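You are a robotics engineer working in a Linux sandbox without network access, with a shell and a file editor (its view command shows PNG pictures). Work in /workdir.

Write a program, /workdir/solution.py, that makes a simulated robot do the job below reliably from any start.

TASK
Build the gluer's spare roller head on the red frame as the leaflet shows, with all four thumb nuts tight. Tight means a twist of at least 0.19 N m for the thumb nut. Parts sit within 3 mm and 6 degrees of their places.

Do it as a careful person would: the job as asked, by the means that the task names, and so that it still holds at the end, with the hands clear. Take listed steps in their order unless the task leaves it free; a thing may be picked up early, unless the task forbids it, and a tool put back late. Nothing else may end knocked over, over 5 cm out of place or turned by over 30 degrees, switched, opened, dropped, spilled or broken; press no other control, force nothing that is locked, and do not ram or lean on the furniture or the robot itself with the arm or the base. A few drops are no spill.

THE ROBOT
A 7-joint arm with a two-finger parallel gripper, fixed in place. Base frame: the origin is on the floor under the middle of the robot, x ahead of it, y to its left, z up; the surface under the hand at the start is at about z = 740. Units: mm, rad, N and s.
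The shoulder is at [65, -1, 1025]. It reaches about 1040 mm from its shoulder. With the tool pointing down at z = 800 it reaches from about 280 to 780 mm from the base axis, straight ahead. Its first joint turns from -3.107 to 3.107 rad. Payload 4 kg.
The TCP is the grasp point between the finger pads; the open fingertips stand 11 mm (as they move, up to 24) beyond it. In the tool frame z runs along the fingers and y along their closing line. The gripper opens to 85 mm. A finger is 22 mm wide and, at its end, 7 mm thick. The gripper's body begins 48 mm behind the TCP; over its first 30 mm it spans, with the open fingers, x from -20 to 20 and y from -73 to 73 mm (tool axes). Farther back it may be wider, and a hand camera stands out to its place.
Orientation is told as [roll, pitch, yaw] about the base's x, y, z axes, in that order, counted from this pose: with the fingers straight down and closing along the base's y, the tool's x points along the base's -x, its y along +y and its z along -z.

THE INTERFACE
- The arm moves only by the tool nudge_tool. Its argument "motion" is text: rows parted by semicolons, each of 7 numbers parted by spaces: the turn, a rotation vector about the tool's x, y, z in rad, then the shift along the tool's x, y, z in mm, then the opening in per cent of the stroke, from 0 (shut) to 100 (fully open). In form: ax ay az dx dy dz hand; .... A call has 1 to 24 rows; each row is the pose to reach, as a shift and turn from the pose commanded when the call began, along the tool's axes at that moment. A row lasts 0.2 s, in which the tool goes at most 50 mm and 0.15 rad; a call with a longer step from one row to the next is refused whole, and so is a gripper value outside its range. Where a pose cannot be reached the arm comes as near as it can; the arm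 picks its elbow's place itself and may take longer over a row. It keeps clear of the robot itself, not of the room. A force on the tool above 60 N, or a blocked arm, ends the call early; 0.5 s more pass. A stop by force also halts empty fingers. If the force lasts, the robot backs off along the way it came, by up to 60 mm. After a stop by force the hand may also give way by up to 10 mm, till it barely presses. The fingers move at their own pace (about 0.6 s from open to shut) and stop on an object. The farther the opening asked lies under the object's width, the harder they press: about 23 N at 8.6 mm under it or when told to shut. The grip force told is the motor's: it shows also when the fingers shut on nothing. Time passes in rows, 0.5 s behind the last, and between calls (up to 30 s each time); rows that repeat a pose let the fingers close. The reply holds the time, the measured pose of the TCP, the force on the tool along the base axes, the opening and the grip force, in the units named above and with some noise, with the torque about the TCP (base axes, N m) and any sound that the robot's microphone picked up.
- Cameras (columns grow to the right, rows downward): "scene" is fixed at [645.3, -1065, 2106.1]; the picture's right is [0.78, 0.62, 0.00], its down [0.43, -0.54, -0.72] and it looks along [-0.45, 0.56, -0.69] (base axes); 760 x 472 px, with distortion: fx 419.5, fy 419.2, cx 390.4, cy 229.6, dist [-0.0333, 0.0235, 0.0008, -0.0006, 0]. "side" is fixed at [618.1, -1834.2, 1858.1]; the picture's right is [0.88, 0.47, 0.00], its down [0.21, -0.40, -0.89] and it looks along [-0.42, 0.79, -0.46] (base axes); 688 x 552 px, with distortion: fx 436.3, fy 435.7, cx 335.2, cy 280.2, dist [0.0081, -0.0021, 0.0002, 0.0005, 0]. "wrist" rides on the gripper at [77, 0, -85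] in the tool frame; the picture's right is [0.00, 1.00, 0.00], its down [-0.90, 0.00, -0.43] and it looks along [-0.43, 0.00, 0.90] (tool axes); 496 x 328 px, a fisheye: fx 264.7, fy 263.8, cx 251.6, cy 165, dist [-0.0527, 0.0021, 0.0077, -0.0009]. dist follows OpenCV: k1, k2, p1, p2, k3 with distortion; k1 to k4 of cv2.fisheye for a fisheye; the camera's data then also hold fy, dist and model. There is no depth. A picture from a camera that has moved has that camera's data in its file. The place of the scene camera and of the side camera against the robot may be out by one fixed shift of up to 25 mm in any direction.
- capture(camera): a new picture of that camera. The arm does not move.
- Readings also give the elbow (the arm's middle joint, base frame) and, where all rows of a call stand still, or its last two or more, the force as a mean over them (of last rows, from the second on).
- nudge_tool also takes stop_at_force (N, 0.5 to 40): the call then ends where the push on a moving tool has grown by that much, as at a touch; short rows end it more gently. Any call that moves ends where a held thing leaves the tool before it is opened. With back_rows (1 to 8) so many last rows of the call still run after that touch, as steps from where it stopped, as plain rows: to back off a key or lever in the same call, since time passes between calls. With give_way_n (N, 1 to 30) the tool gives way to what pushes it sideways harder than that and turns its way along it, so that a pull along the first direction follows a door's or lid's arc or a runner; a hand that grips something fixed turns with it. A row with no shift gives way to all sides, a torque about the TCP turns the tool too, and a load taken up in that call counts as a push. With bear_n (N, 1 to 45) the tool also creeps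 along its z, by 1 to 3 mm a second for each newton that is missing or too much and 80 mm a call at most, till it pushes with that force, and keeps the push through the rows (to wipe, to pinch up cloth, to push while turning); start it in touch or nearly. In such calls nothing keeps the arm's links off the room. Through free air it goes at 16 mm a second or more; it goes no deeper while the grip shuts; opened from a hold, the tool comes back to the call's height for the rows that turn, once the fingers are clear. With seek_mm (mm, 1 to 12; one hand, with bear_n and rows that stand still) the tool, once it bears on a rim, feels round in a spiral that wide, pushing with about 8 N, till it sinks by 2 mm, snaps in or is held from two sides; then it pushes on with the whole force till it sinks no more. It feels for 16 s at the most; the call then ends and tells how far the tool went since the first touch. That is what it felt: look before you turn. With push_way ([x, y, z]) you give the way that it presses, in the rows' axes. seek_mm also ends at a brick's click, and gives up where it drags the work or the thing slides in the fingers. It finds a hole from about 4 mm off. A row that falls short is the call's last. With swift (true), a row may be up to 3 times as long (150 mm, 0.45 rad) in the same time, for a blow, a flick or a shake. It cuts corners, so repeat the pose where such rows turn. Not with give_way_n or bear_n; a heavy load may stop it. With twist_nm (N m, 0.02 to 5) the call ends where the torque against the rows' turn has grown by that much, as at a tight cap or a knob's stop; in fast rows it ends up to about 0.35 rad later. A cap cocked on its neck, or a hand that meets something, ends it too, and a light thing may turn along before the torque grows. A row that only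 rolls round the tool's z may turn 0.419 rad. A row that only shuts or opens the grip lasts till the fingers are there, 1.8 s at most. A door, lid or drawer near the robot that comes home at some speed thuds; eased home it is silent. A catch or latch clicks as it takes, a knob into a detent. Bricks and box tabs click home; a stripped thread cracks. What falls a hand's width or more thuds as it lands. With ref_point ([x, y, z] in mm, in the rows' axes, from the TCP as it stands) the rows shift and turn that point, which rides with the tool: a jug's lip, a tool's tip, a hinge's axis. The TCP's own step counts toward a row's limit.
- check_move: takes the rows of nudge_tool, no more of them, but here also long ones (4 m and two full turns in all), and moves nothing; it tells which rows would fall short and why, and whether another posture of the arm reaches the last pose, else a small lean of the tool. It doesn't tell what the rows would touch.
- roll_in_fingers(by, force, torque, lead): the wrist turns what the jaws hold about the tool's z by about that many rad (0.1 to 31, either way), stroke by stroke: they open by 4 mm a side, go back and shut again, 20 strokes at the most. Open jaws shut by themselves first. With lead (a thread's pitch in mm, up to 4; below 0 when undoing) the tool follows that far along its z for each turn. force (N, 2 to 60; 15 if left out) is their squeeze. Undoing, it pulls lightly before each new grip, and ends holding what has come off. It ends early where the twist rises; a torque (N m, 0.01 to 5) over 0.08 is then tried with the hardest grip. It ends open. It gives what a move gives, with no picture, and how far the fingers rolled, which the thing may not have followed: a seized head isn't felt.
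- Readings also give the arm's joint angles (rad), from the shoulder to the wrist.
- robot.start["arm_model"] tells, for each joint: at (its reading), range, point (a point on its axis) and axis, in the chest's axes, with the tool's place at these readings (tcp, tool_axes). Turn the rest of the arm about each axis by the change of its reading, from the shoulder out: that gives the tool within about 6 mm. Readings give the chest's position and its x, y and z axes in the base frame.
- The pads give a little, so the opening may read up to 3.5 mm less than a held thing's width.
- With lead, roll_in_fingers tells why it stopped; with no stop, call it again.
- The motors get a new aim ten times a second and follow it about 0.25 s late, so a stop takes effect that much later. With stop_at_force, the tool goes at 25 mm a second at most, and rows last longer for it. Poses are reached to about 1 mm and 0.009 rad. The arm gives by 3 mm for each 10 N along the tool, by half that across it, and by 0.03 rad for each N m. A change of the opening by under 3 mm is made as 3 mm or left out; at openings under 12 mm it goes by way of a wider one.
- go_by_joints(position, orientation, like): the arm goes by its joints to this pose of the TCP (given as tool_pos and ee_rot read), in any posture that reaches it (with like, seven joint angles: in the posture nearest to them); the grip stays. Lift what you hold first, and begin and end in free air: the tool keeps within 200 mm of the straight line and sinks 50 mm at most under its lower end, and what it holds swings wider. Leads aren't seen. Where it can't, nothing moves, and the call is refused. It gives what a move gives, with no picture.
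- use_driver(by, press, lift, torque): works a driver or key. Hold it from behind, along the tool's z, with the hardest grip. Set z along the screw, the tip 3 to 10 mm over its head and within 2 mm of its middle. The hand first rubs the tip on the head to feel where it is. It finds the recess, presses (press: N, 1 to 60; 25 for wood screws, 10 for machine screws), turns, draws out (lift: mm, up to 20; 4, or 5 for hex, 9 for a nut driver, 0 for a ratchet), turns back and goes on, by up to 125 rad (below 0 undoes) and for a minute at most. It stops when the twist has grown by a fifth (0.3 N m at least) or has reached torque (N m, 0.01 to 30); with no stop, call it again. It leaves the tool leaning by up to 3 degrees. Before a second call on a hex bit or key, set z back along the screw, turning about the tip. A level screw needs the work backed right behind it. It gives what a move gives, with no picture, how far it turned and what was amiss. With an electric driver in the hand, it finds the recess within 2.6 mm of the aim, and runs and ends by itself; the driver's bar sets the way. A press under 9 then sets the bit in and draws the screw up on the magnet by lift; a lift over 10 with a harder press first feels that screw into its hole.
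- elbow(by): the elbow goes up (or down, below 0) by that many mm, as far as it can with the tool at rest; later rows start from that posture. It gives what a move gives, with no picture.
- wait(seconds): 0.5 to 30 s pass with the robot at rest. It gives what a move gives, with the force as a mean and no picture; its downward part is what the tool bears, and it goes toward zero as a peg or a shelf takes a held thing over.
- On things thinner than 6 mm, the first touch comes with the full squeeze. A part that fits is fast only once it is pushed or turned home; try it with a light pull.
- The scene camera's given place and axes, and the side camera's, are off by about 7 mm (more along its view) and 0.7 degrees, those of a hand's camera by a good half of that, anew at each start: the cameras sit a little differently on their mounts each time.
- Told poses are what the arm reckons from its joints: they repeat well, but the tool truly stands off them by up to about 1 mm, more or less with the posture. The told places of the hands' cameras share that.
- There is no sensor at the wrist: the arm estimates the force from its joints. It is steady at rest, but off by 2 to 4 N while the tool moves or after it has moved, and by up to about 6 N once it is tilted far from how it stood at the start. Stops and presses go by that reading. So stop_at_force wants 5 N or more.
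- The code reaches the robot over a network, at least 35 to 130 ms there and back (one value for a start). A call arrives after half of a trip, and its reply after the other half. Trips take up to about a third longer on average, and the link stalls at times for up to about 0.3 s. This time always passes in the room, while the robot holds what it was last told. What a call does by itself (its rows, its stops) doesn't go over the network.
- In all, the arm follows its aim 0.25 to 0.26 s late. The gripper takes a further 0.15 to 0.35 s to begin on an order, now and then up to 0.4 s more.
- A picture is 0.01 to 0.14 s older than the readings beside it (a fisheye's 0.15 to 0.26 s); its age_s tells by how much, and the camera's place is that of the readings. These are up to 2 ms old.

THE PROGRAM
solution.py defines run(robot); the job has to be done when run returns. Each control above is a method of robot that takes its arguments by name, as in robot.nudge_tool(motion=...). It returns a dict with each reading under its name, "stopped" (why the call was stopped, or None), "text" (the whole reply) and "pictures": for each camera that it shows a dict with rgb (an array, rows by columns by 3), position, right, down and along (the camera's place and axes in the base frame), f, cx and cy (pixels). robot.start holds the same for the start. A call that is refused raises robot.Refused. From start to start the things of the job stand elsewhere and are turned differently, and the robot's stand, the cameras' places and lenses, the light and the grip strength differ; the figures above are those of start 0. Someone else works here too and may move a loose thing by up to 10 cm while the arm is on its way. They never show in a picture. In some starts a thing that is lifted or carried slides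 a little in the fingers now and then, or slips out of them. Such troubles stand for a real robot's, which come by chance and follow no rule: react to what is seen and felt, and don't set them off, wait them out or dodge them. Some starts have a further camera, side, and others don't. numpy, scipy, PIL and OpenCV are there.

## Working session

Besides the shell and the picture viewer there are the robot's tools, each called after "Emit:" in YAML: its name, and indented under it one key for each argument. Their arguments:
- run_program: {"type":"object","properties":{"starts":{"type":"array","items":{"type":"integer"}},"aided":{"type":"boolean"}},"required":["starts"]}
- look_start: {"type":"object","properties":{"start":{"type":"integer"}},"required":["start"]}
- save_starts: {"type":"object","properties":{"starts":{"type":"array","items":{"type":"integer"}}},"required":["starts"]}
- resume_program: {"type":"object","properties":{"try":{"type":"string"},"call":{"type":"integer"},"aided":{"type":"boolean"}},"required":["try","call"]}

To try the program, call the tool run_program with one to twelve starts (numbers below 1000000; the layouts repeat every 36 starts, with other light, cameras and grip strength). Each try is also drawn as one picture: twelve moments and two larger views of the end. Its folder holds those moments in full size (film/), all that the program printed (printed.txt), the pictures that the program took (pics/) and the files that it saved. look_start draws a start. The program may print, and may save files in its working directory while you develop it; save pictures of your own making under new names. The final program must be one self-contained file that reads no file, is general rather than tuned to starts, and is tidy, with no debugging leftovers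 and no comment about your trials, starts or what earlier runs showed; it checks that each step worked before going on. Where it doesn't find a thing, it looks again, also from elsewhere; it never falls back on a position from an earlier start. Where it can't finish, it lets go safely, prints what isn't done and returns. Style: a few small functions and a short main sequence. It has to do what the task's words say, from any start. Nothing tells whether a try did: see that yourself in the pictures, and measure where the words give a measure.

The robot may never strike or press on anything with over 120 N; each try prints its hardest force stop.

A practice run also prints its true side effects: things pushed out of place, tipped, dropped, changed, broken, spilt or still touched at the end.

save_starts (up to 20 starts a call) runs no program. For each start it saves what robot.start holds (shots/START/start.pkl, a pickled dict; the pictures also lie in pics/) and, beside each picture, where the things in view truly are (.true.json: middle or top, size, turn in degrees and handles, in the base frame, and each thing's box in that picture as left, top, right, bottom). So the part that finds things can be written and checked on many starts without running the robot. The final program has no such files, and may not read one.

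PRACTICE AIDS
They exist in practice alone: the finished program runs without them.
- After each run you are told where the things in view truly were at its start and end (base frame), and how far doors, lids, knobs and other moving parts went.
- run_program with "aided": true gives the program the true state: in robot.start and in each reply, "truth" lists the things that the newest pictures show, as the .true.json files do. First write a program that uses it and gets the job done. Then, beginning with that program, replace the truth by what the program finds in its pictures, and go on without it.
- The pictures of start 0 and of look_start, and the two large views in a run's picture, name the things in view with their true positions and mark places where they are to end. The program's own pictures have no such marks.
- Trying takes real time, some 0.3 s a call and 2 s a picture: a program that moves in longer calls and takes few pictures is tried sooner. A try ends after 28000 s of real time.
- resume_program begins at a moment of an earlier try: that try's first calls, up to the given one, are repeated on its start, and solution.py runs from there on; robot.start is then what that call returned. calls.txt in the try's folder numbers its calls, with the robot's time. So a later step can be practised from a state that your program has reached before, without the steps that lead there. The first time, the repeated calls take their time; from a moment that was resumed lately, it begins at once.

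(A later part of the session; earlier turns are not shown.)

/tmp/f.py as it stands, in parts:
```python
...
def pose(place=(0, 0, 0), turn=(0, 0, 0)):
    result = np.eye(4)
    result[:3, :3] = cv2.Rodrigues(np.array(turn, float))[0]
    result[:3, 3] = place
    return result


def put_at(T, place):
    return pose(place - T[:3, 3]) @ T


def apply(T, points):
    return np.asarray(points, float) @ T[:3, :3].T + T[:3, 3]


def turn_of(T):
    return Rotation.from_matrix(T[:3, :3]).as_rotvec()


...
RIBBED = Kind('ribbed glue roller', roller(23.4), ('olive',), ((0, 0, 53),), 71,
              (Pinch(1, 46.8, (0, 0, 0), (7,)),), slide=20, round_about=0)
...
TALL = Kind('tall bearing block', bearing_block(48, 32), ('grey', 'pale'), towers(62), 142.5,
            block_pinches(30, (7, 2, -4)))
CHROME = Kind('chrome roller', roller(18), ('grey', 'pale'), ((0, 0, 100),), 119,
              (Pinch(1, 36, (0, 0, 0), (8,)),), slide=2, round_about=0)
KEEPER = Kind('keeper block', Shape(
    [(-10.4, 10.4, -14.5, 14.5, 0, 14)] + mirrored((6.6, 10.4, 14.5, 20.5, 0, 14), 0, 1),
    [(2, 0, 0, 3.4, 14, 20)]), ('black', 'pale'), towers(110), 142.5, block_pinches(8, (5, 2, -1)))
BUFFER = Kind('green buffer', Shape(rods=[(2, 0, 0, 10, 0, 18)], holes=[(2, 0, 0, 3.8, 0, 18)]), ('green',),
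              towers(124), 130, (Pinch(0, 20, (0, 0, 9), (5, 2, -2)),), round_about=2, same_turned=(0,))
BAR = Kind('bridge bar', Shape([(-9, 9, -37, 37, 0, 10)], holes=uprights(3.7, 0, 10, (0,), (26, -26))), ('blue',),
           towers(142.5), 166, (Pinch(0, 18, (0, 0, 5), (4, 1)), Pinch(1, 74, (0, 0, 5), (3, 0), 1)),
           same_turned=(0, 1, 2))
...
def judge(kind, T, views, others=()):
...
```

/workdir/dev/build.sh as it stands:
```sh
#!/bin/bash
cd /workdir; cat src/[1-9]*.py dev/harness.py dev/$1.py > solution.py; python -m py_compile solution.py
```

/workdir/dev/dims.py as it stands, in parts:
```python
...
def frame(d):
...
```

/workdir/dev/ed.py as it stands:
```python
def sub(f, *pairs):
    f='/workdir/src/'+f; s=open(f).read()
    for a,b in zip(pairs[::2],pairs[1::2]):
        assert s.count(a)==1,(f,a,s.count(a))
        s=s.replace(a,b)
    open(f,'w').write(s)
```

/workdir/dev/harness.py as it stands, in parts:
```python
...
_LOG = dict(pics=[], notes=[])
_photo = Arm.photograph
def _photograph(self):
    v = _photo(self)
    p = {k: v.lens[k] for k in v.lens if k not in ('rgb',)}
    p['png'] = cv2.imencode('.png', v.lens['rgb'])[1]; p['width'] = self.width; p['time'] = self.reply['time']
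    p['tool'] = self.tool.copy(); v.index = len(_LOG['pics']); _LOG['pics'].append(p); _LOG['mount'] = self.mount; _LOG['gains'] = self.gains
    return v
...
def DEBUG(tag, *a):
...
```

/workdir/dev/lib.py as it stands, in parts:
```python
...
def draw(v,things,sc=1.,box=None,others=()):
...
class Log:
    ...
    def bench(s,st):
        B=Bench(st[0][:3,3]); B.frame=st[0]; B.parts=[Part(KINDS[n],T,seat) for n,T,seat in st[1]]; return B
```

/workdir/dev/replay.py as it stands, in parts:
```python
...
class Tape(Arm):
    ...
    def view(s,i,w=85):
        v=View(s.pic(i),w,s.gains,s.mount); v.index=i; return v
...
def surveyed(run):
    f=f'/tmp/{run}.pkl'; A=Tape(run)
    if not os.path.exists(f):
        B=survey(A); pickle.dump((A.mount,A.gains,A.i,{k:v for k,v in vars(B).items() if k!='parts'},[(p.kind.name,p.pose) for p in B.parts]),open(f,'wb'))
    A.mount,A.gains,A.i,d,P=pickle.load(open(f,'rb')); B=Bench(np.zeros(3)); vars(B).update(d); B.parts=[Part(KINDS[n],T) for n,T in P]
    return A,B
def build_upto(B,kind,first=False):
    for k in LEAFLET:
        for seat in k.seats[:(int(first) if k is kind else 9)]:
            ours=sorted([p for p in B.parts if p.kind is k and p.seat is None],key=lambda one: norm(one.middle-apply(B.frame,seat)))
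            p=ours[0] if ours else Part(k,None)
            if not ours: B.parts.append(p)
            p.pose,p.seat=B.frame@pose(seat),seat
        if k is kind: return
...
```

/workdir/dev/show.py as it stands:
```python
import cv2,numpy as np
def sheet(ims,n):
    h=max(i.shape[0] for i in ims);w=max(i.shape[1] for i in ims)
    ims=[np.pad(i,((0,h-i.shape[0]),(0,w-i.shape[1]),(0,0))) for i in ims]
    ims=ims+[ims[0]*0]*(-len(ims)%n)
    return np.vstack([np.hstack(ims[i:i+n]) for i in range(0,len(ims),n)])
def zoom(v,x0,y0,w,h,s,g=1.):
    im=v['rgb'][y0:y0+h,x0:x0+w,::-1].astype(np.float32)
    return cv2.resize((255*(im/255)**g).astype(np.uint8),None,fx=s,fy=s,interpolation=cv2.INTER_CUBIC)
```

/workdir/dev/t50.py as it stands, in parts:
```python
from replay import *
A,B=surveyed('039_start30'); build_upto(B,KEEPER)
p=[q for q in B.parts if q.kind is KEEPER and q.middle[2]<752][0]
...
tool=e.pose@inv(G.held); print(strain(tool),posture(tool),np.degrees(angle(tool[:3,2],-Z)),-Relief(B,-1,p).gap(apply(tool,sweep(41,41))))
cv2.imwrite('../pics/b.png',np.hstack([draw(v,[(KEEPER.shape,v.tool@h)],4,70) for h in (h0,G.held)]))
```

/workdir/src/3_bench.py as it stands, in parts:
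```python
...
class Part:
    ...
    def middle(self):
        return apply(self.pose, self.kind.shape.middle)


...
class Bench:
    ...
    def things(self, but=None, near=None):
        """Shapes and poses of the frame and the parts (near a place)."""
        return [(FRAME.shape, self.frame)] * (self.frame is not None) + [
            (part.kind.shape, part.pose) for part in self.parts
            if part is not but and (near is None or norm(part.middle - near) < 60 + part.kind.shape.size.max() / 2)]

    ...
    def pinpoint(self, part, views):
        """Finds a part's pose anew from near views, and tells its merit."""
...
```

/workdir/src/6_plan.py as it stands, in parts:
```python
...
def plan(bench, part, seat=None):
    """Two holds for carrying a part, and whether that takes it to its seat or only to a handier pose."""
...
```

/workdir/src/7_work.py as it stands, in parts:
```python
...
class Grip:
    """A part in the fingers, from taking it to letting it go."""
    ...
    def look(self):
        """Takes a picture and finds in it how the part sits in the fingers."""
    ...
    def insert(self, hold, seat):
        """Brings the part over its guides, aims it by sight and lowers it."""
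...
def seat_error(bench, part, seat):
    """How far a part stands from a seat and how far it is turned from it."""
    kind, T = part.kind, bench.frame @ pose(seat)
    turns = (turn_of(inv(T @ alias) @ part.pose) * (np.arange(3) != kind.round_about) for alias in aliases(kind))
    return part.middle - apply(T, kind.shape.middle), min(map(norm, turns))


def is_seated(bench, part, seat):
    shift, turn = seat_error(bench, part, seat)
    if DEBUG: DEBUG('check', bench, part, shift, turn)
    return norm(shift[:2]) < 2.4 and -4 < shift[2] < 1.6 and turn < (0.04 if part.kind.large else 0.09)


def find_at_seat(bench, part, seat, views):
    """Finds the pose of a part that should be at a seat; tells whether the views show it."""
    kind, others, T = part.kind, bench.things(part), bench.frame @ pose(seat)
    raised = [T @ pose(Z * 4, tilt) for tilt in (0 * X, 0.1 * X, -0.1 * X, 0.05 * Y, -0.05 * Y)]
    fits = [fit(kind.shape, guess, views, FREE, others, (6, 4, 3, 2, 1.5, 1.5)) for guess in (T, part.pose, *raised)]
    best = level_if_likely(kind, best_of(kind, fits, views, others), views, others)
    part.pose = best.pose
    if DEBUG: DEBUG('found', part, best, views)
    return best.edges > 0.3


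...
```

View /workdir/pics/b.png

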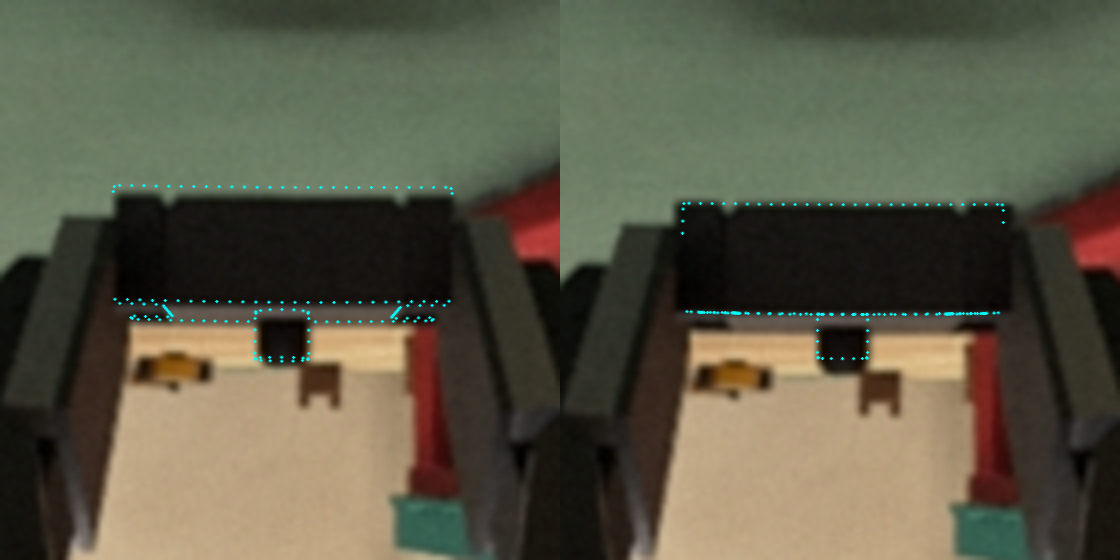

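```bash
cd /workdir && cat src/2_vision.py
```

```text
# ---------------------------------------------------------------- pictures

CAMERA = pose((77, 0, -85), (0, -0.446, 0)) @ pose(turn=Z * np.pi / 2)
FREE = np.array([30, 30, 30, 1, 1, 1])  # how loosely a fit is tied to the pose it starts from
LEVEL = np.array([30, 30, 30, 1e-4, 1e-4, 1])
STANDING = np.array([30, 30, 0.15, 1e-4, 1e-4, 1])
FIXED = np.array([0.2, 0.2, 0.2, 1e-4, 1e-4, 1e-4])


def to_hsv(rgb):
    hsv = cv2.cvtColor(rgb.astype(np.float32) / 255, cv2.COLOR_RGB2HSV)
    hsv[..., 0] = (hsv[..., 0] + 60) % 360 - 60
    return hsv


def within(hsv, ranges):
    return ((hsv >= ranges[::2]) & (hsv <= ranges[1::2])).all(-1)


def white_balance(picture):
    """The gains that give the mat and then, more exactly, the boards their usual colours."""
    rgb, gains = cv2.GaussianBlur(picture['rgb'], (0, 0), 1.5), np.ones(3)
    mat, wood = (60, 170, 0.1, 0.45, 0.2, 1), (28, 41, 0.38, 0.58, 0.5, 9)
    for ranges, usual in ((mat, (98, 115, 90)), (wood, (190, 150, 100))):
        pixels = rgb[within(to_hsv(rgb * gains), ranges)]
        if len(pixels) > 2000:
            gains = usual / np.median(pixels, 0)
    return gains


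def balanced_hsv(image, gains):
    """Hue, saturation and brightness, with a clipped red restored and glare set apart."""
    rgb = image * gains
    rgb[..., 0] = np.maximum(rgb[..., 0], (image[..., 0] > 248) * 1.27 * rgb[..., 1])
    hsv = to_hsv(rgb)
    hsv[image[..., 1] > 243] = (60, 0, 5)
    return hsv


def edge_maps(image):
    """How much of an edge lies at or next to each pixel, for eight directions."""
    image = cv2.GaussianBlur(image, (0, 0), 0.7)
    du, dv = (cv2.Sobel(image, cv2.CV_32F, *order) / 8 for order in ((1, 0), (0, 1)))
    uu, uv, vv = (du * du).sum(2), (du * dv).sum(2), (dv * dv).sum(2)
    maps = (((uu - vv) * np.cos(a) + 2 * uv * np.sin(a)) / (uu + vv + 50) for a in around(8))
    return np.uint8([255 * cv2.GaussianBlur(m.clip(0).astype(np.float32) ** 2, (0, 0), 1) for m in maps])


class View:
    """A picture of the hand camera, whose error of mounting is `mount`."""

    def __init__(self, picture, width, gains, mount):
        self.lens, self.fingers = picture, fingers(round(width))
        told = pose(picture['position'])
        told[:3, :3] = Rotation.from_matrix(np.array([picture[k] for k in ('right', 'down', 'along')]).T).as_matrix()
        self.tool = told @ inv(CAMERA)
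        self.remount(mount)
        self.image = cv2.GaussianBlur(picture['rgb'].astype(np.float32), (0, 0), 0.5)
        hsv = balanced_hsv(cv2.GaussianBlur(self.image, (0, 0), 0.6), gains)
        self.colours = np.uint16(sum(within(hsv, ranges) << bit for bit, ranges in enumerate(COLOURS.values())))
        self.edges = edge_maps(self.image)
        rows, columns = self.image.shape[:2]
        self.field = cv2.circle(np.zeros((rows, columns), np.uint8), (columns // 2, rows // 2), 262, 1, -1)
        self.field[:4] = self.field[-4:] = self.field[:, :4] = self.field[:, -4:] = 0

    def remount(self, mount):
        self.camera = self.tool @ CAMERA @ mount
        self.eye = self.camera[:3, 3]

    def mask(self, colours):
        return np.float32(self.colours & sum(1 << list(COLOURS).index(colour) for colour in colours) > 0)

    def project(self, points):
        local, lens = (points - self.eye) @ self.camera[:3, :3], self.lens
        off = np.hypot(local[..., 0], local[..., 1]) + 1e-9
        theta = np.minimum(np.arctan2(off, local[..., 2]), 1.4)
        (k1, k2, k3, k4), t = lens['dist'][:4], theta * theta
        scale = theta * (1 + t * (k1 + t * (k2 + t * (k3 + t * k4)))) / off
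        return local[..., :2] * scale[..., None] * (lens['f'], lens['fy']) + (lens['cx'], lens['cy'])

    def in_the_way(self, place, radius, others=()):
        """Those of the fingers and the other things that may hide something near a place."""
        sight, found = place - self.eye, []
        for shape, T in [(self.fingers, self.tool), *others]:
            offset = apply(T, shape.middle) - self.eye
            along = np.clip(offset @ sight / (sight @ sight), 0, 1)
            if norm(offset - along * sight) < norm(shape.size) / 2 + along * radius:
                found.append((shape, inv(T)))
        return found

    def sees(self, points, others=()):
        seen = lookup(self.field, self.project(points)) > 0
        if seen.any():
            for shape, back in self.in_the_way(points.mean(0), norm(np.ptp(points, axis=0)), others):
                seen[seen] = ~shape.hides(apply(back, self.eye), apply(back, points[seen]), 0)
        return seen

    def outline(self, shape, T, most=3000):
        """The edge points that face the camera: place, pixel, normal, pixels per mm of shift, length in pixels."""
        points, tangents, step = shape.outline((self.eye - T[:3, 3]) @ T[:3, :3], most)
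        points = apply(T, points)
        uv = self.project(points[:, None] + 0.1 * np.eye(4, 3))
        slope = (uv[:, :3] - uv[:, 3:]) * 10
        along = np.einsum('ni,nij->nj', tangents @ T[:3, :3].T, slope)
        length = np.hypot(*along.T) + 1e-9
        return points, uv[:, 3], along[:, ::-1] * [-1, 1] / length[:, None], slope, length * step

    def visible(self, shape, T, others):
        outline = self.outline(shape, T)
        seen = self.sees(outline[0], others)
        return [column[seen] for column in outline]

    def nearest_edges(self, uv, normal, reach):
        """How far along each normal the nearest edge lies, and how clear it is (0 to 1)."""
        steps = np.arange(-round(2 * reach) - 2, round(2 * reach) + 3) / 2
        line = uv[:, None] + steps[:, None] * normal[:, None]
        left, middle, right = (sample(self.image, line + k * (normal[:, None, ::-1] * [1, -1])) for k in (-1, 0, 1))
        profile = (left + middle + right) / 3
        rise = norm(profile[:, 2:] - profile[:, :-2], axis=2)
        a, b, c, steps = rise[:, :-2], rise[:, 1:-1], rise[:, 2:], steps[2:-2]
        peaks = ((b >= a) & (b > c)) * b / (b + 12) * np.exp(-1.4 * (steps / reach) ** 2)
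        rows, best = np.arange(len(uv)), peaks.argmax(1)
        a, b, c = a[rows, best], b[rows, best], c[rows, best]
        offset = steps[best] + 0.25 * ((a - c) / np.minimum(a - 2 * b + c, -1e-6)).clip(-1, 1)
        slant = norm(left - right, axis=2)[rows, best + 2] / 2
        contrast = (profile[rows, best + 2].max(1) / 12).clip(4, 12)
        return offset, (peaks[rows, best] > 0) * ((b - 2 - 1.5 * slant) / contrast).clip(0, 1)

    def covered(self, things):
        """The pixels that things (shape, pose) take up."""
        mask = np.zeros(self.image.shape[:2], np.uint8)
        for shape, T in things:
            for piece in shape.pieces:
                corners = (self.project(apply(T, piece)) * 8).astype(np.int32)
                cv2.fillConvexPoly(mask, cv2.convexHull(corners), 1, shift=3)
        return mask

    def clear_of(self, things):
        """The pixels that show neither the fingers nor the things."""
        return np.float32(self.field > cv2.dilate(self.covered([(self.fingers, self.tool), *things]), disc(2)))


def disc(radius):
    return cv2.getStructuringElement(cv2.MORPH_ELLIPSE, (2 * radius + 1,) * 2)


def lookup(image, uv):
    u, v = (uv + 0.5).astype(int).T
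    return image[v.clip(0, image.shape[0] - 1), u.clip(0, image.shape[1] - 1)]


def sample(image, uv):
    uv = uv.astype(np.float32)
    return cv2.remap(image, uv[..., 0], uv[..., 1], cv2.INTER_LINEAR, borderMode=cv2.BORDER_REPLICATE)


def edge_terms(view, shape, T, others, reach):
    """Edge points, their pixels per mm across the edge, their misses in pixels and their weights."""
    points, uv, normal, slope, length = view.visible(shape, T, others)
    if not len(points):
        return points, points, length, length
    miss, clear = view.nearest_edges(uv, normal, reach)
    return points, np.einsum('nij,nj->ni', slope, normal), miss, clear * np.minimum(length / 2, 1)


def solve(rows, miss, weight, reach, offset, spread):
    """The robust least-squares step, for unknowns that stand `offset` from where they are expected."""
    step, tie = np.zeros(len(spread)), 1 / np.asarray(spread, float) ** 2
    for _ in range(5):
        w = weight / (1 + ((miss - rows @ step) / (0.3 * reach)) ** 2) ** 1.5
        step = np.linalg.solve(rows.T @ (rows * w[:, None]) + np.diag(tie), rows.T @ (w * miss) - tie * offset)
    return step


def motion_rows(points, across, T):
    return np.c_[across, np.cross(points - T[:3, 3], across)].reshape(-1, 2, 3) @ T[:3, :3]


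def fit(shape, T, views, spread=FREE, others=(), reaches=(4, 3, 2.5, 2, 1.5, 1.5), axes=np.eye(4), prior=None):
    """Moves a shape until its edges lie on those in the views; `spread` counts along `axes`."""
    start = put_at(axes, apply(T if prior is None else prior, shape.middle))
    held = inv(start) @ (T if prior is None else prior)
    anchor = T @ inv(held)
    for reach in reaches:
        terms = [edge_terms(view, shape, anchor @ held, others, reach) for view in views]
        points, across, miss, weight = (np.concatenate(part) for part in zip(*terms))
        moved = inv(start) @ anchor
        step = solve(motion_rows(points, across, anchor).reshape(-1, 6), miss, weight, reach,
                     np.r_[moved[:3, 3], turn_of(moved)], spread)
        anchor = anchor @ pose(step[:3], step[3:])
    return anchor @ held


def calibrate(frame, views):
    """Fits the frame's pose and the camera's error of mounting together."""
    mount = np.eye(4)
    for reach in (10, 8, 6, 5, 4, 3, 2.5, 2, 1.5, 1.5):
        rows, misses, weights = [], [], []
        for view in views:
            view.remount(mount)
            points, across, miss, weight = edge_terms(view, FRAME.shape, frame, (), reach)
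            rows.append(np.c_[motion_rows(points, across, frame), -motion_rows(points, across, view.camera)])
            misses.append(miss)
            weights.append(weight)
        rows = np.vstack(rows)
        step = solve(np.c_[rows[:, :, :3].reshape(-1, 6), rows[:, :, 3:].reshape(-1, 6)], np.concatenate(misses),
                     np.concatenate(weights), reach, 0, [9, 9, 1e-3, 1e-5, 1e-5, 0.1, 5, 5, 5, 0.02, 0.02, 0.02])
        frame, mount = frame @ pose(step[:3], step[3:6]), mount @ pose(step[6:9], step[9:])
    for view in views:
        view.remount(mount)
    return frame, mount


@dataclass(eq=False)
class Sighting:
    """A pose for a part, and how well the pictures bear it out."""
    pose: np.ndarray
    edges: float    # the share of its visible edges that were found
    fill: float     # the share of its area that has its colour
    length: float   # the visible edges, in pixels
    spill: float    # the area around it that has its colour, as a share of its own
    bare: float     # the share of its area that looks like the bench

    @property
    def worth(self):
        """For choosing between poses of one part."""
        return self.length * (self.edges - 0.25 - 0.5 * self.spill - 0.5 * self.bare)

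    @property
    def merit(self):
        """For telling whether the part is there at all."""
        return (self.edges + 0.3 * min(self.fill, 0.5) - 0.5 * self.spill - 0.05) * self.length / (self.length + 30)


def judge(kind, T, views, others=()):
    found, length, area, filled, spilt, bare = 0, 1e-9, 1e-9, 0, 0, 0
    for view in views:
        _, uv, normal, _, lengths = view.visible(kind.shape, T, others)
        if len(uv):
            miss, clear = view.nearest_edges(uv, normal, 1.5)
            found, length = found + lengths @ (clear * np.exp(-(miss / 0.9) ** 2)), length + lengths.sum()
            body, clear, colour = view.covered([(kind.shape, T)]), view.clear_of(others), view.mask(kind.colours)
            area, filled = area + (body * clear).sum(), filled + (body * clear * colour).sum()
            spilt += ((cv2.dilate(body, disc(5)) - body) * clear * colour).sum()
            bare += (body * clear * (1 - colour) * view.mask(('mat', 'wood'))).sum()
    return Sighting(T, found / length, filled / area, length, spilt / area, bare / area)


def best_of(kind, poses, views, others=()):
    return max((judge(kind, T, views, others) for T in poses), key=lambda sighting: sighting.worth)


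def level_if_likely(kind, sighting, views, others):
    """Most things lie level, so a level pose wins unless it fits clearly worse."""
    level = fit(kind.shape, levelled(sighting.pose, kind.shape.middle), views, LEVEL, others)
    level = judge(kind, level, views, others)
    return level if level.edges > sighting.edges - 0.06 else sighting


def search(kind, views, poses, shifts, others=(), keep=6):
    """The most promising of the poses, each moved by the best of the shifts."""
    shape, moves = kind.shape, np.float32(np.c_[shifts, np.ones(len(shifts))])
    inner = shape.skin[np.arange(60) * 7919 % len(shape.skin)] * 0.85 + shape.middle * 0.15
    scores, counts = np.zeros((len(poses), len(shifts))), np.full(len(poses), 30.0)
    for view in views:
        distance = norm(apply(poses[0], shape.middle) - view.eye)
        in_front = [(other, T) for other, T in others if norm(apply(T, other.middle) - view.eye) < distance]
        clear = view.clear_of(()) * (1 - view.covered(in_front))
        maps = np.concatenate([view.edges, 128 * view.mask(kind.colours)[None]]) * (clear / 255)
        for i, T in enumerate(poses):
            _, uv, normal, slope, _ = view.outline(shape, T, 200)
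            fill = view.project(apply(T, inner[:len(uv) // 2]))
            layers = np.r_[np.round(np.arctan2(normal[:, 1], normal[:, 0]) * 8 / np.pi) % 8, np.full(len(fill), 8)]
            terms = np.float32(np.concatenate([np.r_[slope, slope[:len(fill)]], np.r_[uv, fill][:, None] + 0.5], 1))
            u, v = (np.int32(moves @ terms[..., k].T) for k in (0, 1))
            scores[i] += maps.take(u + v * clear.shape[1] + np.int32(layers * clear.size), mode='clip').sum(1)
            counts[i] += 0.3 * len(uv) + 0.7 * lookup(clear, uv).sum()
    order = np.argsort(-scores.max(1) / counts)[:keep]
    return [pose(shifts[scores[i].argmax()]) @ poses[i] for i in order]


@lru_cache
def ways_to_lie(kind, tipped):
    """Poses on the plane z = 0, about the z axis: upright and a little tilted, or tipped over."""
    shape, ways = kind.shape, {}
    tilts = (0.3, np.pi / 2, np.pi) if tipped else (0, 0.14)
    if not kind.large:
        tilts = (0.85, np.pi / 2, 2.3, 2.8, np.pi) if tipped else (0, 0.35)
    spread, lopsided = np.cov(shape.edges.T), shape.edges.mean(0) + shape.skin.mean(0) - 2 * shape.middle
    for tilt, side, yaw in product(tilts, around(4), around(60 if kind.large else 20)):
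        T = pose(turn=Z * yaw) @ pose(turn=Y * tilt) @ pose(turn=Z * side) @ pose(-shape.middle)
        look = np.r_[(T[:3, :3] @ spread @ T[:3, :3].T).ravel(), T[:3, :3] @ lopsided * 10]
        ways.setdefault(tuple(np.round(look + 0.123)), pose(-Z * shape.bottom(T)) @ T)
    return list(ways.values())


def candidates(kind, place, views, others, tipped, keep=6):
    """Fitted poses for a part of this kind that lies about this place."""
    span = np.arange(-6, 7) * 3 if kind.large else np.arange(-4, 5) * 2.5
    aloft = place[2] - kind.shape.size[2] / 2 > BOARD + 10
    poses = [pose((*place[:2], place[2] - apply(T, kind.shape.middle)[2] - 5 if aloft else TABLE)) @ T
             for T in ways_to_lie(kind, tipped)]
    shifts = lattice(span, span, (0, 9, 18) if kind.large else (0, 4.5, 9))
    return [fit(kind.shape, T, views, others=others) for T in search(kind, views, poses, shifts, others, keep)]


def neighbours(kind, T, views, others):
    """Fitted poses that are easily taken for this one."""
    middle = pose(kind.shape.middle)
    moves = [pose(axis * by) for axis, by in product((X, Y, Z), (-10, -5, 5, 10))]
    moves += [middle @ pose(turn=axis * by) @ inv(middle)
              for axis, by in product((X, Y, Z), (-1.57, -0.4, 0.4, 1.57, 3.14))]
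    return [fit(kind.shape, T @ move, views, others=others, reaches=(6, 4, 3, 2.5, 2, 1.5, 1.5)) for move in moves]
```

```bash
cd /workdir/dev && cat lib.py | head -40; cat > t52.py <<'E'
from replay import *
import lib
A,B=surveyed('039_start30'); build_upto(B,KEEPER)
p=[q for q in B.parts if q.kind is KEEPER and q.middle[2]<752][0]
p.pose=put_at(p.pose,p.pose[:3,3]+np.array([288,388,750])-p.middle)
V=[A.view(i) for i in (96,97,98)]
print(B.pinpoint(p,V),p.middle,p.pose[:3,:3])
s,e,final=plan(B,p,KEEPER.seats[0])
G=Grip(A,B,p,s); A.i=99; A.width=41; A.opening=0
out=[]
def D(tag,*a):
    if tag=='hand': out.append(a)
Grip.look.__globals__['DEBUG']=D
h0=G.held.copy(); v=G.look()
_,v,held,st,sl=out[0]
for x in (st,sl):
    Dd=inv(v.tool)@x.pose@inv(held); c=apply(held,KEEPER.shape.middle)
    print(apply(Dd,c)-c,np.degrees(turn_of(Dd)),x.edges,x.fill,x.length,x.worth)
cv2.imwrite('../pics/b.png',np.hstack([draw(v,[(KEEPER.shape,x.pose)],4,70) for x in (st,sl)]))
E
python t52.py
```

```text
import os
os.environ['OMP_NUM_THREADS']=os.environ['OPENBLAS_NUM_THREADS']='1'
import glob,pickle,time,os,sys
sys.path.insert(0,'/workdir/dev')
for f in sorted(glob.glob('/workdir/src/[1-9]*.py')): exec(compile(open(f).read(),f,'exec'))
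from show import sheet
def draw(v,things,sc=1.,box=None,others=()):
    im=np.ascontiguousarray(v.lens['rgb'][:,:,::-1]); x0=y0=0
    U=[v.visible(s,T,others)[1] for s,T in things]
    if box:
        c=v.project(apply(things[0][1],things[0][0].middle)); x0,y0=np.clip(c-box,0,[496-2*box,328-2*box]).astype(int); im=im[y0:y0+2*box,x0:x0+2*box]
    im=cv2.resize(im,None,fx=sc,fy=sc,interpolation=cv2.INTER_CUBIC)
    for uv in U:
        for q in ((uv-[x0,y0]+.5)*sc-.5): cv2.circle(im,tuple(int(x) for x in q*8),5 if sc<2 else 7,(255,255,0),-1,cv2.LINE_AA,3)
    return im
def survey_views(s,mount=np.eye(4)):
    A=pickle.load(open(f'/workdir/runs/007_start{s}/views.pkl','rb')); g=white_balance(A[0])
    return A,[View(p,p['width'],g,mount) for p in A[:13]]
STARTS=(0,1,3,4,5,11,12,14,15,16,17,19)
KINDS={k.name:k for k in LEAFLET}
class Log:
    def __init__(s,run):
        s.d=pickle.load(open(glob.glob(f'/workdir/runs/{run}/log.pkl')[0],'rb')); s.notes=s.d['notes']; s.c={}
    def view(s,i):
        if i not in s.c:
            p=dict(s.d['pics'][i]); p['rgb']=cv2.imdecode(p['png'],1); s.c[i]=View(p,p['width'],s.d['gains'],s.d['mount']); s.c[i].index=i
        return s.c[i]
    def bench(s,st):
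        B=Bench(st[0][:3,3]); B.frame=st[0]; B.parts=[Part(KINDS[n],T,seat) for n,T,seat in st[1]]; return B
0.6496184618396055 [287.57 390.32 750.81] [[ 0.   -0.5  -0.87]
 [ 0.   -0.87  0.5 ]
 [-1.   -0.    0.  ]]
[-1.17  0.07  0.  ] [-0.  0.  0.] 0.6786570266939612 0.30147895 347.8818210741447 133.88484231783298
[-4.76  0.07  7.56] [ 0.15  7.11 -0.01] 0.830573525732812 0.30772665 354.03738760427814 187.83495862029181
```

```bash
cd /workdir/dev && cat > t53.py <<'E'
from lib import *
np.set_printoptions(suppress=True, linewidth=200, precision=2)
# phantom test: look for the NEXT part at a still empty seat, in the views taken of the part below it
NEXT={'short bearing block':TALL,'tall bearing block':KEEPER,'keeper block':BUFFER,'green buffer':BAR,'glue trough':RIBBED,'ribbed glue roller':CHROME}
for run in sys.argv[1:]:
    L=Log(run); last=None
    for n in L.notes:
        if n[1]=='check': last=n
        if n[1]=='state' and last is not None and last[2] in NEXT:
            B=L.bench(n[2]); k=NEXT[last[2]]; V=[L.view(i) for i in last[4]]
            seat=min(k.seats,key=lambda s:norm(apply(B.frame,s)[:2]-last[3][:2,3]))
            p=Part(k,B.frame@pose(seat)); B.parts.append(p)
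            ok=find_at_seat(B,p,seat,V); s=judge(k,p.pose,V,B.things(p)); sh,tu=seat_error(B,p,seat)
            q=[x for x in B.parts if x.kind.name==last[2] and x.seat and norm(x.pose[:2,3]-last[3][:2,3])<20][0]
            B.parts.remove(p); t=judge(q.kind,last[3],V,B.things(q))
            print(run,k.name[:8],'PHANTOM' if ok and is_seated(B,p,seat) else 'near' if ok else '-','e%.2f f%.2f l%.0f'%(s.edges,s.fill,s.length),sh,'%.2f'%tu,'| true',last[2][:8],'e%.2f f%.2f'%(t.edges,t.fill))
            last=None
E
(python t53.py 038_start41 038_start42 038_start51 038_start72 038_start74 038_start75 > /tmp/a.out &  python t53.py 038_start82 038_start83 038_start85 038_start86 038_start87 038_start90 > /tmp/b.out; wait); cat /tmp/a.out /tmp/b.out | cut -d' ' -f2- | sort | awk '{print}' | cut -c1-120
```

```text
bridge b - e0.13 f0.00 l759 [-2.43 -3.21 -2.39] 0.01 | true green bu e0.81 f0.94
bridge b - e0.14 f0.00 l768 [-2.5  -3.22 -1.97] 0.14 | true green bu e0.86 f1.00
bridge b - e0.15 f0.00 l820 [ 1.06 -1.47  6.44] 0.01 | true green bu e0.79 f0.97
bridge b - e0.15 f0.00 l850 [-1.47  1.14  4.72] 0.01 | true green bu e0.81 f0.92
bridge b - e0.15 f0.00 l850 [-3.01 -0.73  1.76] 0.01 | true green bu e0.84 f1.00
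bridge b - e0.15 f0.00 l860 [0.57 1.86 5.06] 0.01 | true green bu e0.81 f0.56
bridge b - e0.17 f0.00 l843 [-1.23 -0.7   0.52] 0.06 | true green bu e0.84 f0.97
bridge b - e0.18 f0.00 l829 [-1.35 -0.69  1.46] 0.06 | true green bu e0.86 f0.00
bridge b - e0.18 f0.00 l860 [-0.73  1.58  5.41] 0.00 | true green bu e0.87 f1.00
bridge b - e0.19 f0.00 l686 [-2.3  -1.13 -1.86] 0.31 | true green bu e0.90 f1.00
bridge b - e0.19 f0.00 l756 [-1.85 -1.64 -0.46] 0.32 | true green bu e0.84 f1.00
bridge b - e0.20 f0.00 l675 [ 0.14  3.8  -2.27] 0.36 | true green bu e0.82 f1.00
bridge b - e0.20 f0.00 l830 [2.56 0.16 3.59] 0.01 | true green bu e0.83 f0.89
bridge b - e0.21 f0.00 l790 [ 0.96  0.4  -0.06] 0.10 | true green bu e0.89 f0.00
bridge b - e0.22 f0.00 l701 [-0.22  3.02 -1.96] 0.35 | true green bu e0.84 f0.61
bridge b - e0.22 f0.00 l813 [-2.4   0.67  2.11] 0.01 | true green bu e0.89 f0.97
bridge b - e0.22 f0.00 l897 [ 0.03 -1.79  5.08] 0.18 | true green bu e0.72 f0.47
bridge b - e0.23 f0.00 l698 [ 0.1  -3.66 -1.82] 0.35 | true green bu e0.88 f0.77
bridge b - e0.23 f0.00 l785 [-1.26 -0.19 -4.08] 0.07 | true green bu e0.88 f0.86
bridge b - e0.23 f0.00 l804 [ 1.45 -1.83  2.41] 0.71 | true green bu e0.83 f0.87
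bridge b - e0.24 f0.00 l746 [2.24 2.79 1.95] 0.02 | true green bu e0.91 f0.00
bridge b - e0.25 f0.00 l735 [ 1.1   0.97 -7.05] 0.10 | true green bu e0.86 f1.00
bridge b - e0.26 f0.00 l737 [-1.12  1.22 -7.51] 0.11 | true green bu e0.92 f0.00
bridge b - e0.27 f0.00 l855 [0.74 1.59 4.9 ] 0.25 | true green bu e0.80 f0.97
chrome r - e0.16 f0.15 l1820 [ 0.5  -0.69  4.5 ] 0.01 | true ribbed g e0.49 f0.26
chrome r - e0.17 f0.28 l1719 [ 0.27 -0.92  2.16] 0.00 | true ribbed g e0.56 f0.39
chrome r - e0.19 f0.39 l1837 [-0.03 -0.08  6.24] 0.00 | true ribbed g e0.48 f0.32
chrome r - e0.20 f0.06 l1817 [-0.93 -1.7   4.08] 0.00 | true ribbed g e0.52 f0.07
chrome r - e0.20 f0.09 l1777 [ 0.65 -1.58  3.43] 0.01 | true ribbed g e0.55 f0.44
chrome r - e0.21 f0.38 l1868 [-0.02  1.    6.17] 0.01 | true ribbed g e0.47 f0.10
chrome r - e0.22 f0.00 l1908 [-1.09  0.1   6.48] 0.03 | true ribbed g e0.54 f0.11
chrome r - e0.22 f0.33 l1771 [-0.2   0.22 -2.83] 0.00 | true ribbed g e0.52 f0.28
chrome r - e0.23 f0.08 l1869 [ 0.65  0.15 -0.94] 0.01 | true ribbed g e0.44 f0.22
chrome r - e0.24 f0.00 l1619 [ 0.42 -2.94  0.25] 0.00 | true ribbed g e0.50 f0.07
chrome r - e0.25 f0.00 l1828 [-0.09 -1.55 -4.47] 0.01 | true ribbed g e0.53 f0.04
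chrome r - e0.25 f0.02 l1749 [ 2.69 -0.22 -2.43] 0.01 | true ribbed g e0.51 f0.09
green bu - e0.09 f0.00 l291 [ 1.77 -0.14 -0.27] 0.00 | true keeper b e0.66 f0.40
green bu - e0.10 f0.00 l289 [ 0.57 -1.17 -3.04] 0.00 | true keeper b e0.60 f0.68
green bu - e0.12 f0.00 l277 [ 0.75 -1.18 -1.55] 0.00 | true keeper b e0.66 f0.57
green bu - e0.12 f0.00 l283 [-0.74 -0.04 -0.13] 0.00 | true keeper b e0.61 f0.61
green bu - e0.12 f0.00 l360 [2.39 2.33 1.3 ] 0.00 | true keeper b e0.52 f0.47
green bu - e0.13 f0.00 l285 [-1.45 -1.96 -0.81] 0.00 | true keeper b e0.54 f0.25
green bu - e0.15 f0.00 l294 [-0.85 -3.39 -2.95] 0.00 | true keeper b e0.49 f0.22
green bu - e0.15 f0.00 l362 [ 0.9  -0.56  5.6 ] 0.00 | true keeper b e0.66 f0.00
green bu - e0.15 f0.00 l362 [-3.51  2.07  0.47] 0.00 | true keeper b e0.64 f0.61
green bu - e0.16 f0.00 l280 [ 1.98  0.56 -2.71] 0.00 | true keeper b e0.60 f0.00
green bu - e0.16 f0.00 l297 [ 0.94  4.15 -3.61] 0.01 | true keeper b e0.55 f0.57
green bu - e0.17 f0.00 l287 [-3.87 -0.02 -2.81] 0.00 | true keeper b e0.60 f0.56
green bu - e0.17 f0.00 l356 [0.16 1.97 0.23] 0.00 | true keeper b e0.57 f0.00
green bu - e0.17 f0.00 l357 [-1.66 -2.46  1.11] 0.00 | true keeper b e0.43 f0.00
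green bu - e0.19 f0.00 l286 [ 1.16  3.02 -2.85] 0.00 | true keeper b e0.53 f0.17
green bu - e0.19 f0.00 l300 [ 1.88 -0.87 -3.37] 0.35 | true keeper b e0.61 f0.56
green bu - e0.20 f0.00 l239 [-5.62 -2.82 -8.58] 0.00 | true keeper b e0.58 f0.89
green bu - e0.21 f0.00 l281 [-1.9  -3.2  -3.09] 0.01 | true keeper b e0.54 f0.00
green bu - e0.21 f0.00 l358 [ 3.04 -1.52  0.55] 0.00 | true keeper b e0.67 f0.00
green bu - e0.22 f0.00 l281 [ 2.89 -2.4  -0.02] 0.00 | true keeper b e0.63 f0.00
green bu - e0.23 f0.00 l365 [-0.34  1.99  2.34] 0.20 | true keeper b e0.55 f0.00
green bu - e0.24 f0.00 l280 [ 1.7   0.57 -3.94] 0.00 | true keeper b e0.58 f0.00
green bu - e0.25 f0.00 l299 [ 0.14 -0.98 -5.5 ] 0.42 | true keeper b e0.49 f0.00
green bu near e0.30 f0.00 l264 [-2.46 -1.81 -2.89] 0.01 | true keeper b e0.61 f0.00
keeper b - e0.09 f0.00 l589 [ 0.54  0.   -1.83] 0.01 | true tall bea e0.56 f0.95
keeper b - e0.10 f0.00 l535 [ 0.03 -1.07 -5.2 ] 0.00 | true tall bea e0.60 f0.82
keeper b - e0.10 f0.00 l636 [-0.54  0.26  0.1 ] 0.01 | true tall bea e0.54 f0.89
keeper b - e0.11 f0.00 l519 [ 0.65 -0.09 -2.33] 0.04 | true tall bea e0.60 f0.96
keeper b - e0.11 f0.00 l571 [ 0.18 -0.35 -1.9 ] 0.01 | true tall bea e0.55 f1.00
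keeper b - e0.11 f0.00 l604 [1.73 0.23 4.41] 0.00 | true tall bea e0.59 f0.98
keeper b - e0.11 f0.02 l557 [ 0.79  0.34 -1.22] 0.05 | true tall bea e0.58 f0.77
keeper b - e0.12 f0.04 l549 [ 1.78  0.61 -2.14] 0.00 | true tall bea e0.59 f0.90
keeper b - e0.13 f0.00 l603 [-0.12  0.38 -3.11] 0.01 | true tall bea e0.59 f0.99
keeper b - e0.13 f0.00 l694 [-0.7  -0.06  4.09] 0.00 | true tall bea e0.53 f0.96
keeper b - e0.15 f0.00 l552 [ 0.2   0.64 -0.79] 0.02 | true tall bea e0.60 f0.90
keeper b - e0.15 f0.00 l559 [-0.71  0.34 -4.03] 0.00 | true tall bea e0.62 f0.89
keeper b - e0.15 f0.01 l579 [ 0.29 -0.11 -4.22] 0.00 | true tall bea e0.63 f0.86
keeper b - e0.16 f0.00 l559 [-0.06 -0.43 -2.21] 0.00 | true tall bea e0.47 f0.95
keeper b - e0.16 f0.00 l614 [ 1.88 -1.32  0.06] 0.00 | true tall bea e0.57 f0.68
keeper b - e0.16 f0.32 l579 [-0.3  -0.17 -1.32] 0.00 | true tall bea e0.55 f0.99
keeper b - e0.17 f0.02 l512 [-0.2  -1.77 -4.58] 0.04 | true tall bea e0.66 f0.89
keeper b - e0.18 f0.00 l596 [-1.74  0.82  0.06] 0.00 | true tall bea e0.54 f0.91
keeper b - e0.19 f0.00 l597 [-0.3   0.39 -4.46] 0.01 | true tall bea e0.61 f0.96
keeper b - e0.19 f0.00 l612 [-0.16  0.91 -1.81] 0.00 | true tall bea e0.49 f0.96
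keeper b - e0.19 f0.01 l640 [ 2.3  -1.48  5.57] 0.16 | true tall bea e0.65 f0.91
keeper b - e0.19 f0.83 l568 [ 0.43  0.04 -2.34] 0.03 | true tall bea e0.59 f0.99
keeper b - e0.20 f0.04 l592 [-1.1  -1.05 -1.4 ] 0.26 | true tall bea e0.58 f0.83
keeper b - e0.24 f0.03 l591 [-0.05 -0.51  0.63] 0.03 | true tall bea e0.55 f0.00
ribbed g - e0.21 f0.01 l1744 [-1.42 -1.92  7.25] 0.03 | true glue tro e0.68 f0.00
ribbed g - e0.21 f0.02 l1717 [2.97 3.36 4.56] 0.00 | true glue tro e0.69 f0.00
ribbed g - e0.22 f0.00 l1591 [-0.42 -0.85  3.18] 0.00 | true glue tro e0.70 f0.00
ribbed g - e0.22 f0.00 l1745 [-0.1  -1.93  1.91] 0.00 | true glue tro e0.74 f0.00
ribbed g - e0.22 f0.02 l1591 [-1.53  0.61 -5.82] 0.00 | true glue tro e0.69 f0.00
ribbed g - e0.22 f0.02 l1599 [2.69 2.9  0.4 ] 0.00 | true glue tro e0.70 f0.00
ribbed g - e0.26 f0.00 l1656 [-1.53 -0.75  0.58] 0.00 | true glue tro e0.67 f0.00
ribbed g - e0.27 f0.00 l1699 [-0.07  0.28 -1.03] 0.00 | true glue tro e0.71 f0.00
ribbed g - e0.27 f0.00 l1712 [-0.67  0.26  7.66] 0.00 | true glue tro e0.68 f0.00
ribbed g - e0.28 f0.00 l1694 [-0.08  0.23  3.3 ] 0.00 | true glue tro e0.76 f0.00
ribbed g - e0.28 f0.01 l1517 [4.06 1.5  0.66] 0.00 | true glue tro e0.74 f0.00
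ribbed g - e0.29 f0.00 l1738 [1.08 1.13 5.01] 0.00 | true glue tro e0.61 f0.00
tall bea - e0.09 f0.00 l854 [ 0.71 -1.98 -4.85] 0.00 | true short be e0.54 f0.00
tall bea - e0.09 f0.30 l964 [-2.59  3.73  3.08] 0.00 | true short be e0.52 f0.00
tall bea - e0.10 f0.00 l1064 [0.95 0.81 3.21] 0.00 | true short be e0.50 f0.00
tall bea - e0.10 f0.00 l873 [ 1.97 -1.52 -2.37] 0.00 | true short be e0.51 f0.00
tall bea - e0.10 f0.00 l975 [ 3.57 -0.23 -0.44] 0.06 | true short be e0.53 f0.00
tall bea - e0.11 f0.00 l1016 [ 2.6  -1.59 -0.62] 0.02 | true short be e0.48 f0.00
tall bea - e0.11 f0.00 l1090 [-4.2  -0.3   1.63] 0.02 | true short be e0.55 f0.00
tall bea - e0.11 f0.00 l860 [-1.21 -1.05 -8.38] 0.07 | true short be e0.46 f0.00
tall bea - e0.11 f0.00 l913 [ 1.4  -0.89 -0.4 ] 0.02 | true short be e0.53 f0.00
tall bea - e0.11 f0.00 l988 [ 1.52 -1.32 -1.78] 0.02 | true short be e0.57 f0.00
tall bea - e0.12 f0.00 l1097 [3.2  2.3  3.34] 0.04 | true short be e0.61 f0.00
tall bea - e0.13 f0.00 l1077 [ 0.33  0.42 -0.52] 0.00 | true short be e0.51 f0.00
tall bea - e0.14 f0.00 l1166 [-3.78 -3.31  1.28] 0.05 | true short be e0.54 f0.00
tall bea - e0.14 f0.00 l815 [ 2.04  1.39 -6.27] 0.03 | true short be e0.53 f0.00
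tall bea - e0.14 f0.00 l863 [-2.9   1.12 -5.21] 0.02 | true short be e0.62 f0.00
tall bea - e0.14 f0.00 l977 [ 1.5  -2.69 -4.19] 0.02 | true short be e0.62 f0.00
tall bea - e0.14 f0.33 l988 [-3.4   3.44  4.43] 0.02 | true short be e0.53 f0.00
tall bea - e0.15 f0.00 l1038 [2.17 0.47 0.65] 0.07 | true short be e0.65 f0.00
tall bea - e0.15 f0.00 l1093 [-2.87  4.32 -5.41] 0.02 | true short be e0.61 f0.15
tall bea - e0.15 f0.00 l1110 [-1.45  1.41  6.29] 0.01 | true short be e0.59 f0.53
tall bea - e0.16 f0.00 l896 [ 2.76 -0.19 -0.81] 0.06 | true short be e0.60 f0.00
tall bea - e0.17 f0.00 l841 [ 1.32 -1.77 -2.16] 0.14 | true short be e0.54 f0.00
tall bea - e0.18 f0.00 l919 [-3.64  1.1   1.12] 0.11 | true short be e0.58 f0.00
tall bea - e0.20 f0.00 l1036 [ 2.07 -4.46 -0.13] 0.07 | true short be e0.57 f0.78
```

```bash
cd /workdir && python - <<'E'
import sys; sys.path.insert(0,'dev')
from ed import sub
sub('src/7_work.py', """    if DEBUG: DEBUG('found', part, best, views)
    return best.edges > 0.3
""", """    if DEBUG: DEBUG('found', part, best, views)
    return best.edges > 0.35
""")
sub('dev/harness.py', """    v = _photo(self)
""", """    if len(_LOG['pics']) > 300: raise RuntimeError('development cap on pictures')
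    v = _photo(self)
""")
E
dev/build.sh none && grep -c DEBUG solution.py
```

```text
28
Traceback (most recent call last):
  File "<stdin>", line 3, in <module>
  File "/workdir/dev/ed.py", line 2, in sub
    f='/workdir/src/'+f; s=open(f).read()
                           ~~~~^^^
FileNotFoundError: [Errno 2] No such file or directory: '/workdir/src/src/7_work.py'
```

```bash
cd /workdir && python - <<'E'
import sys; sys.path.insert(0,'dev')
from ed import sub
sub('7_work.py', """    if DEBUG: DEBUG('found', part, best, views)
    return best.edges > 0.3
""", """    if DEBUG: DEBUG('found', part, best, views)
    return best.edges > 0.35
""")
sub('../dev/harness.py', """    v = _photo(self)
""", """    if len(_LOG['pics']) > 300: raise RuntimeError('development cap on pictures')
    v = _photo(self)
""")
E
dev/build.sh none && grep -n "development cap\|edges > 0.35" solution.py
```

```text
710:        if best.edges > 0.35:
712:        return best.edges > 0.35
1565:    return best.edges > 0.35
1816:    if len(_LOG['pics']) > 300: raise RuntimeError('development cap on pictures')
```

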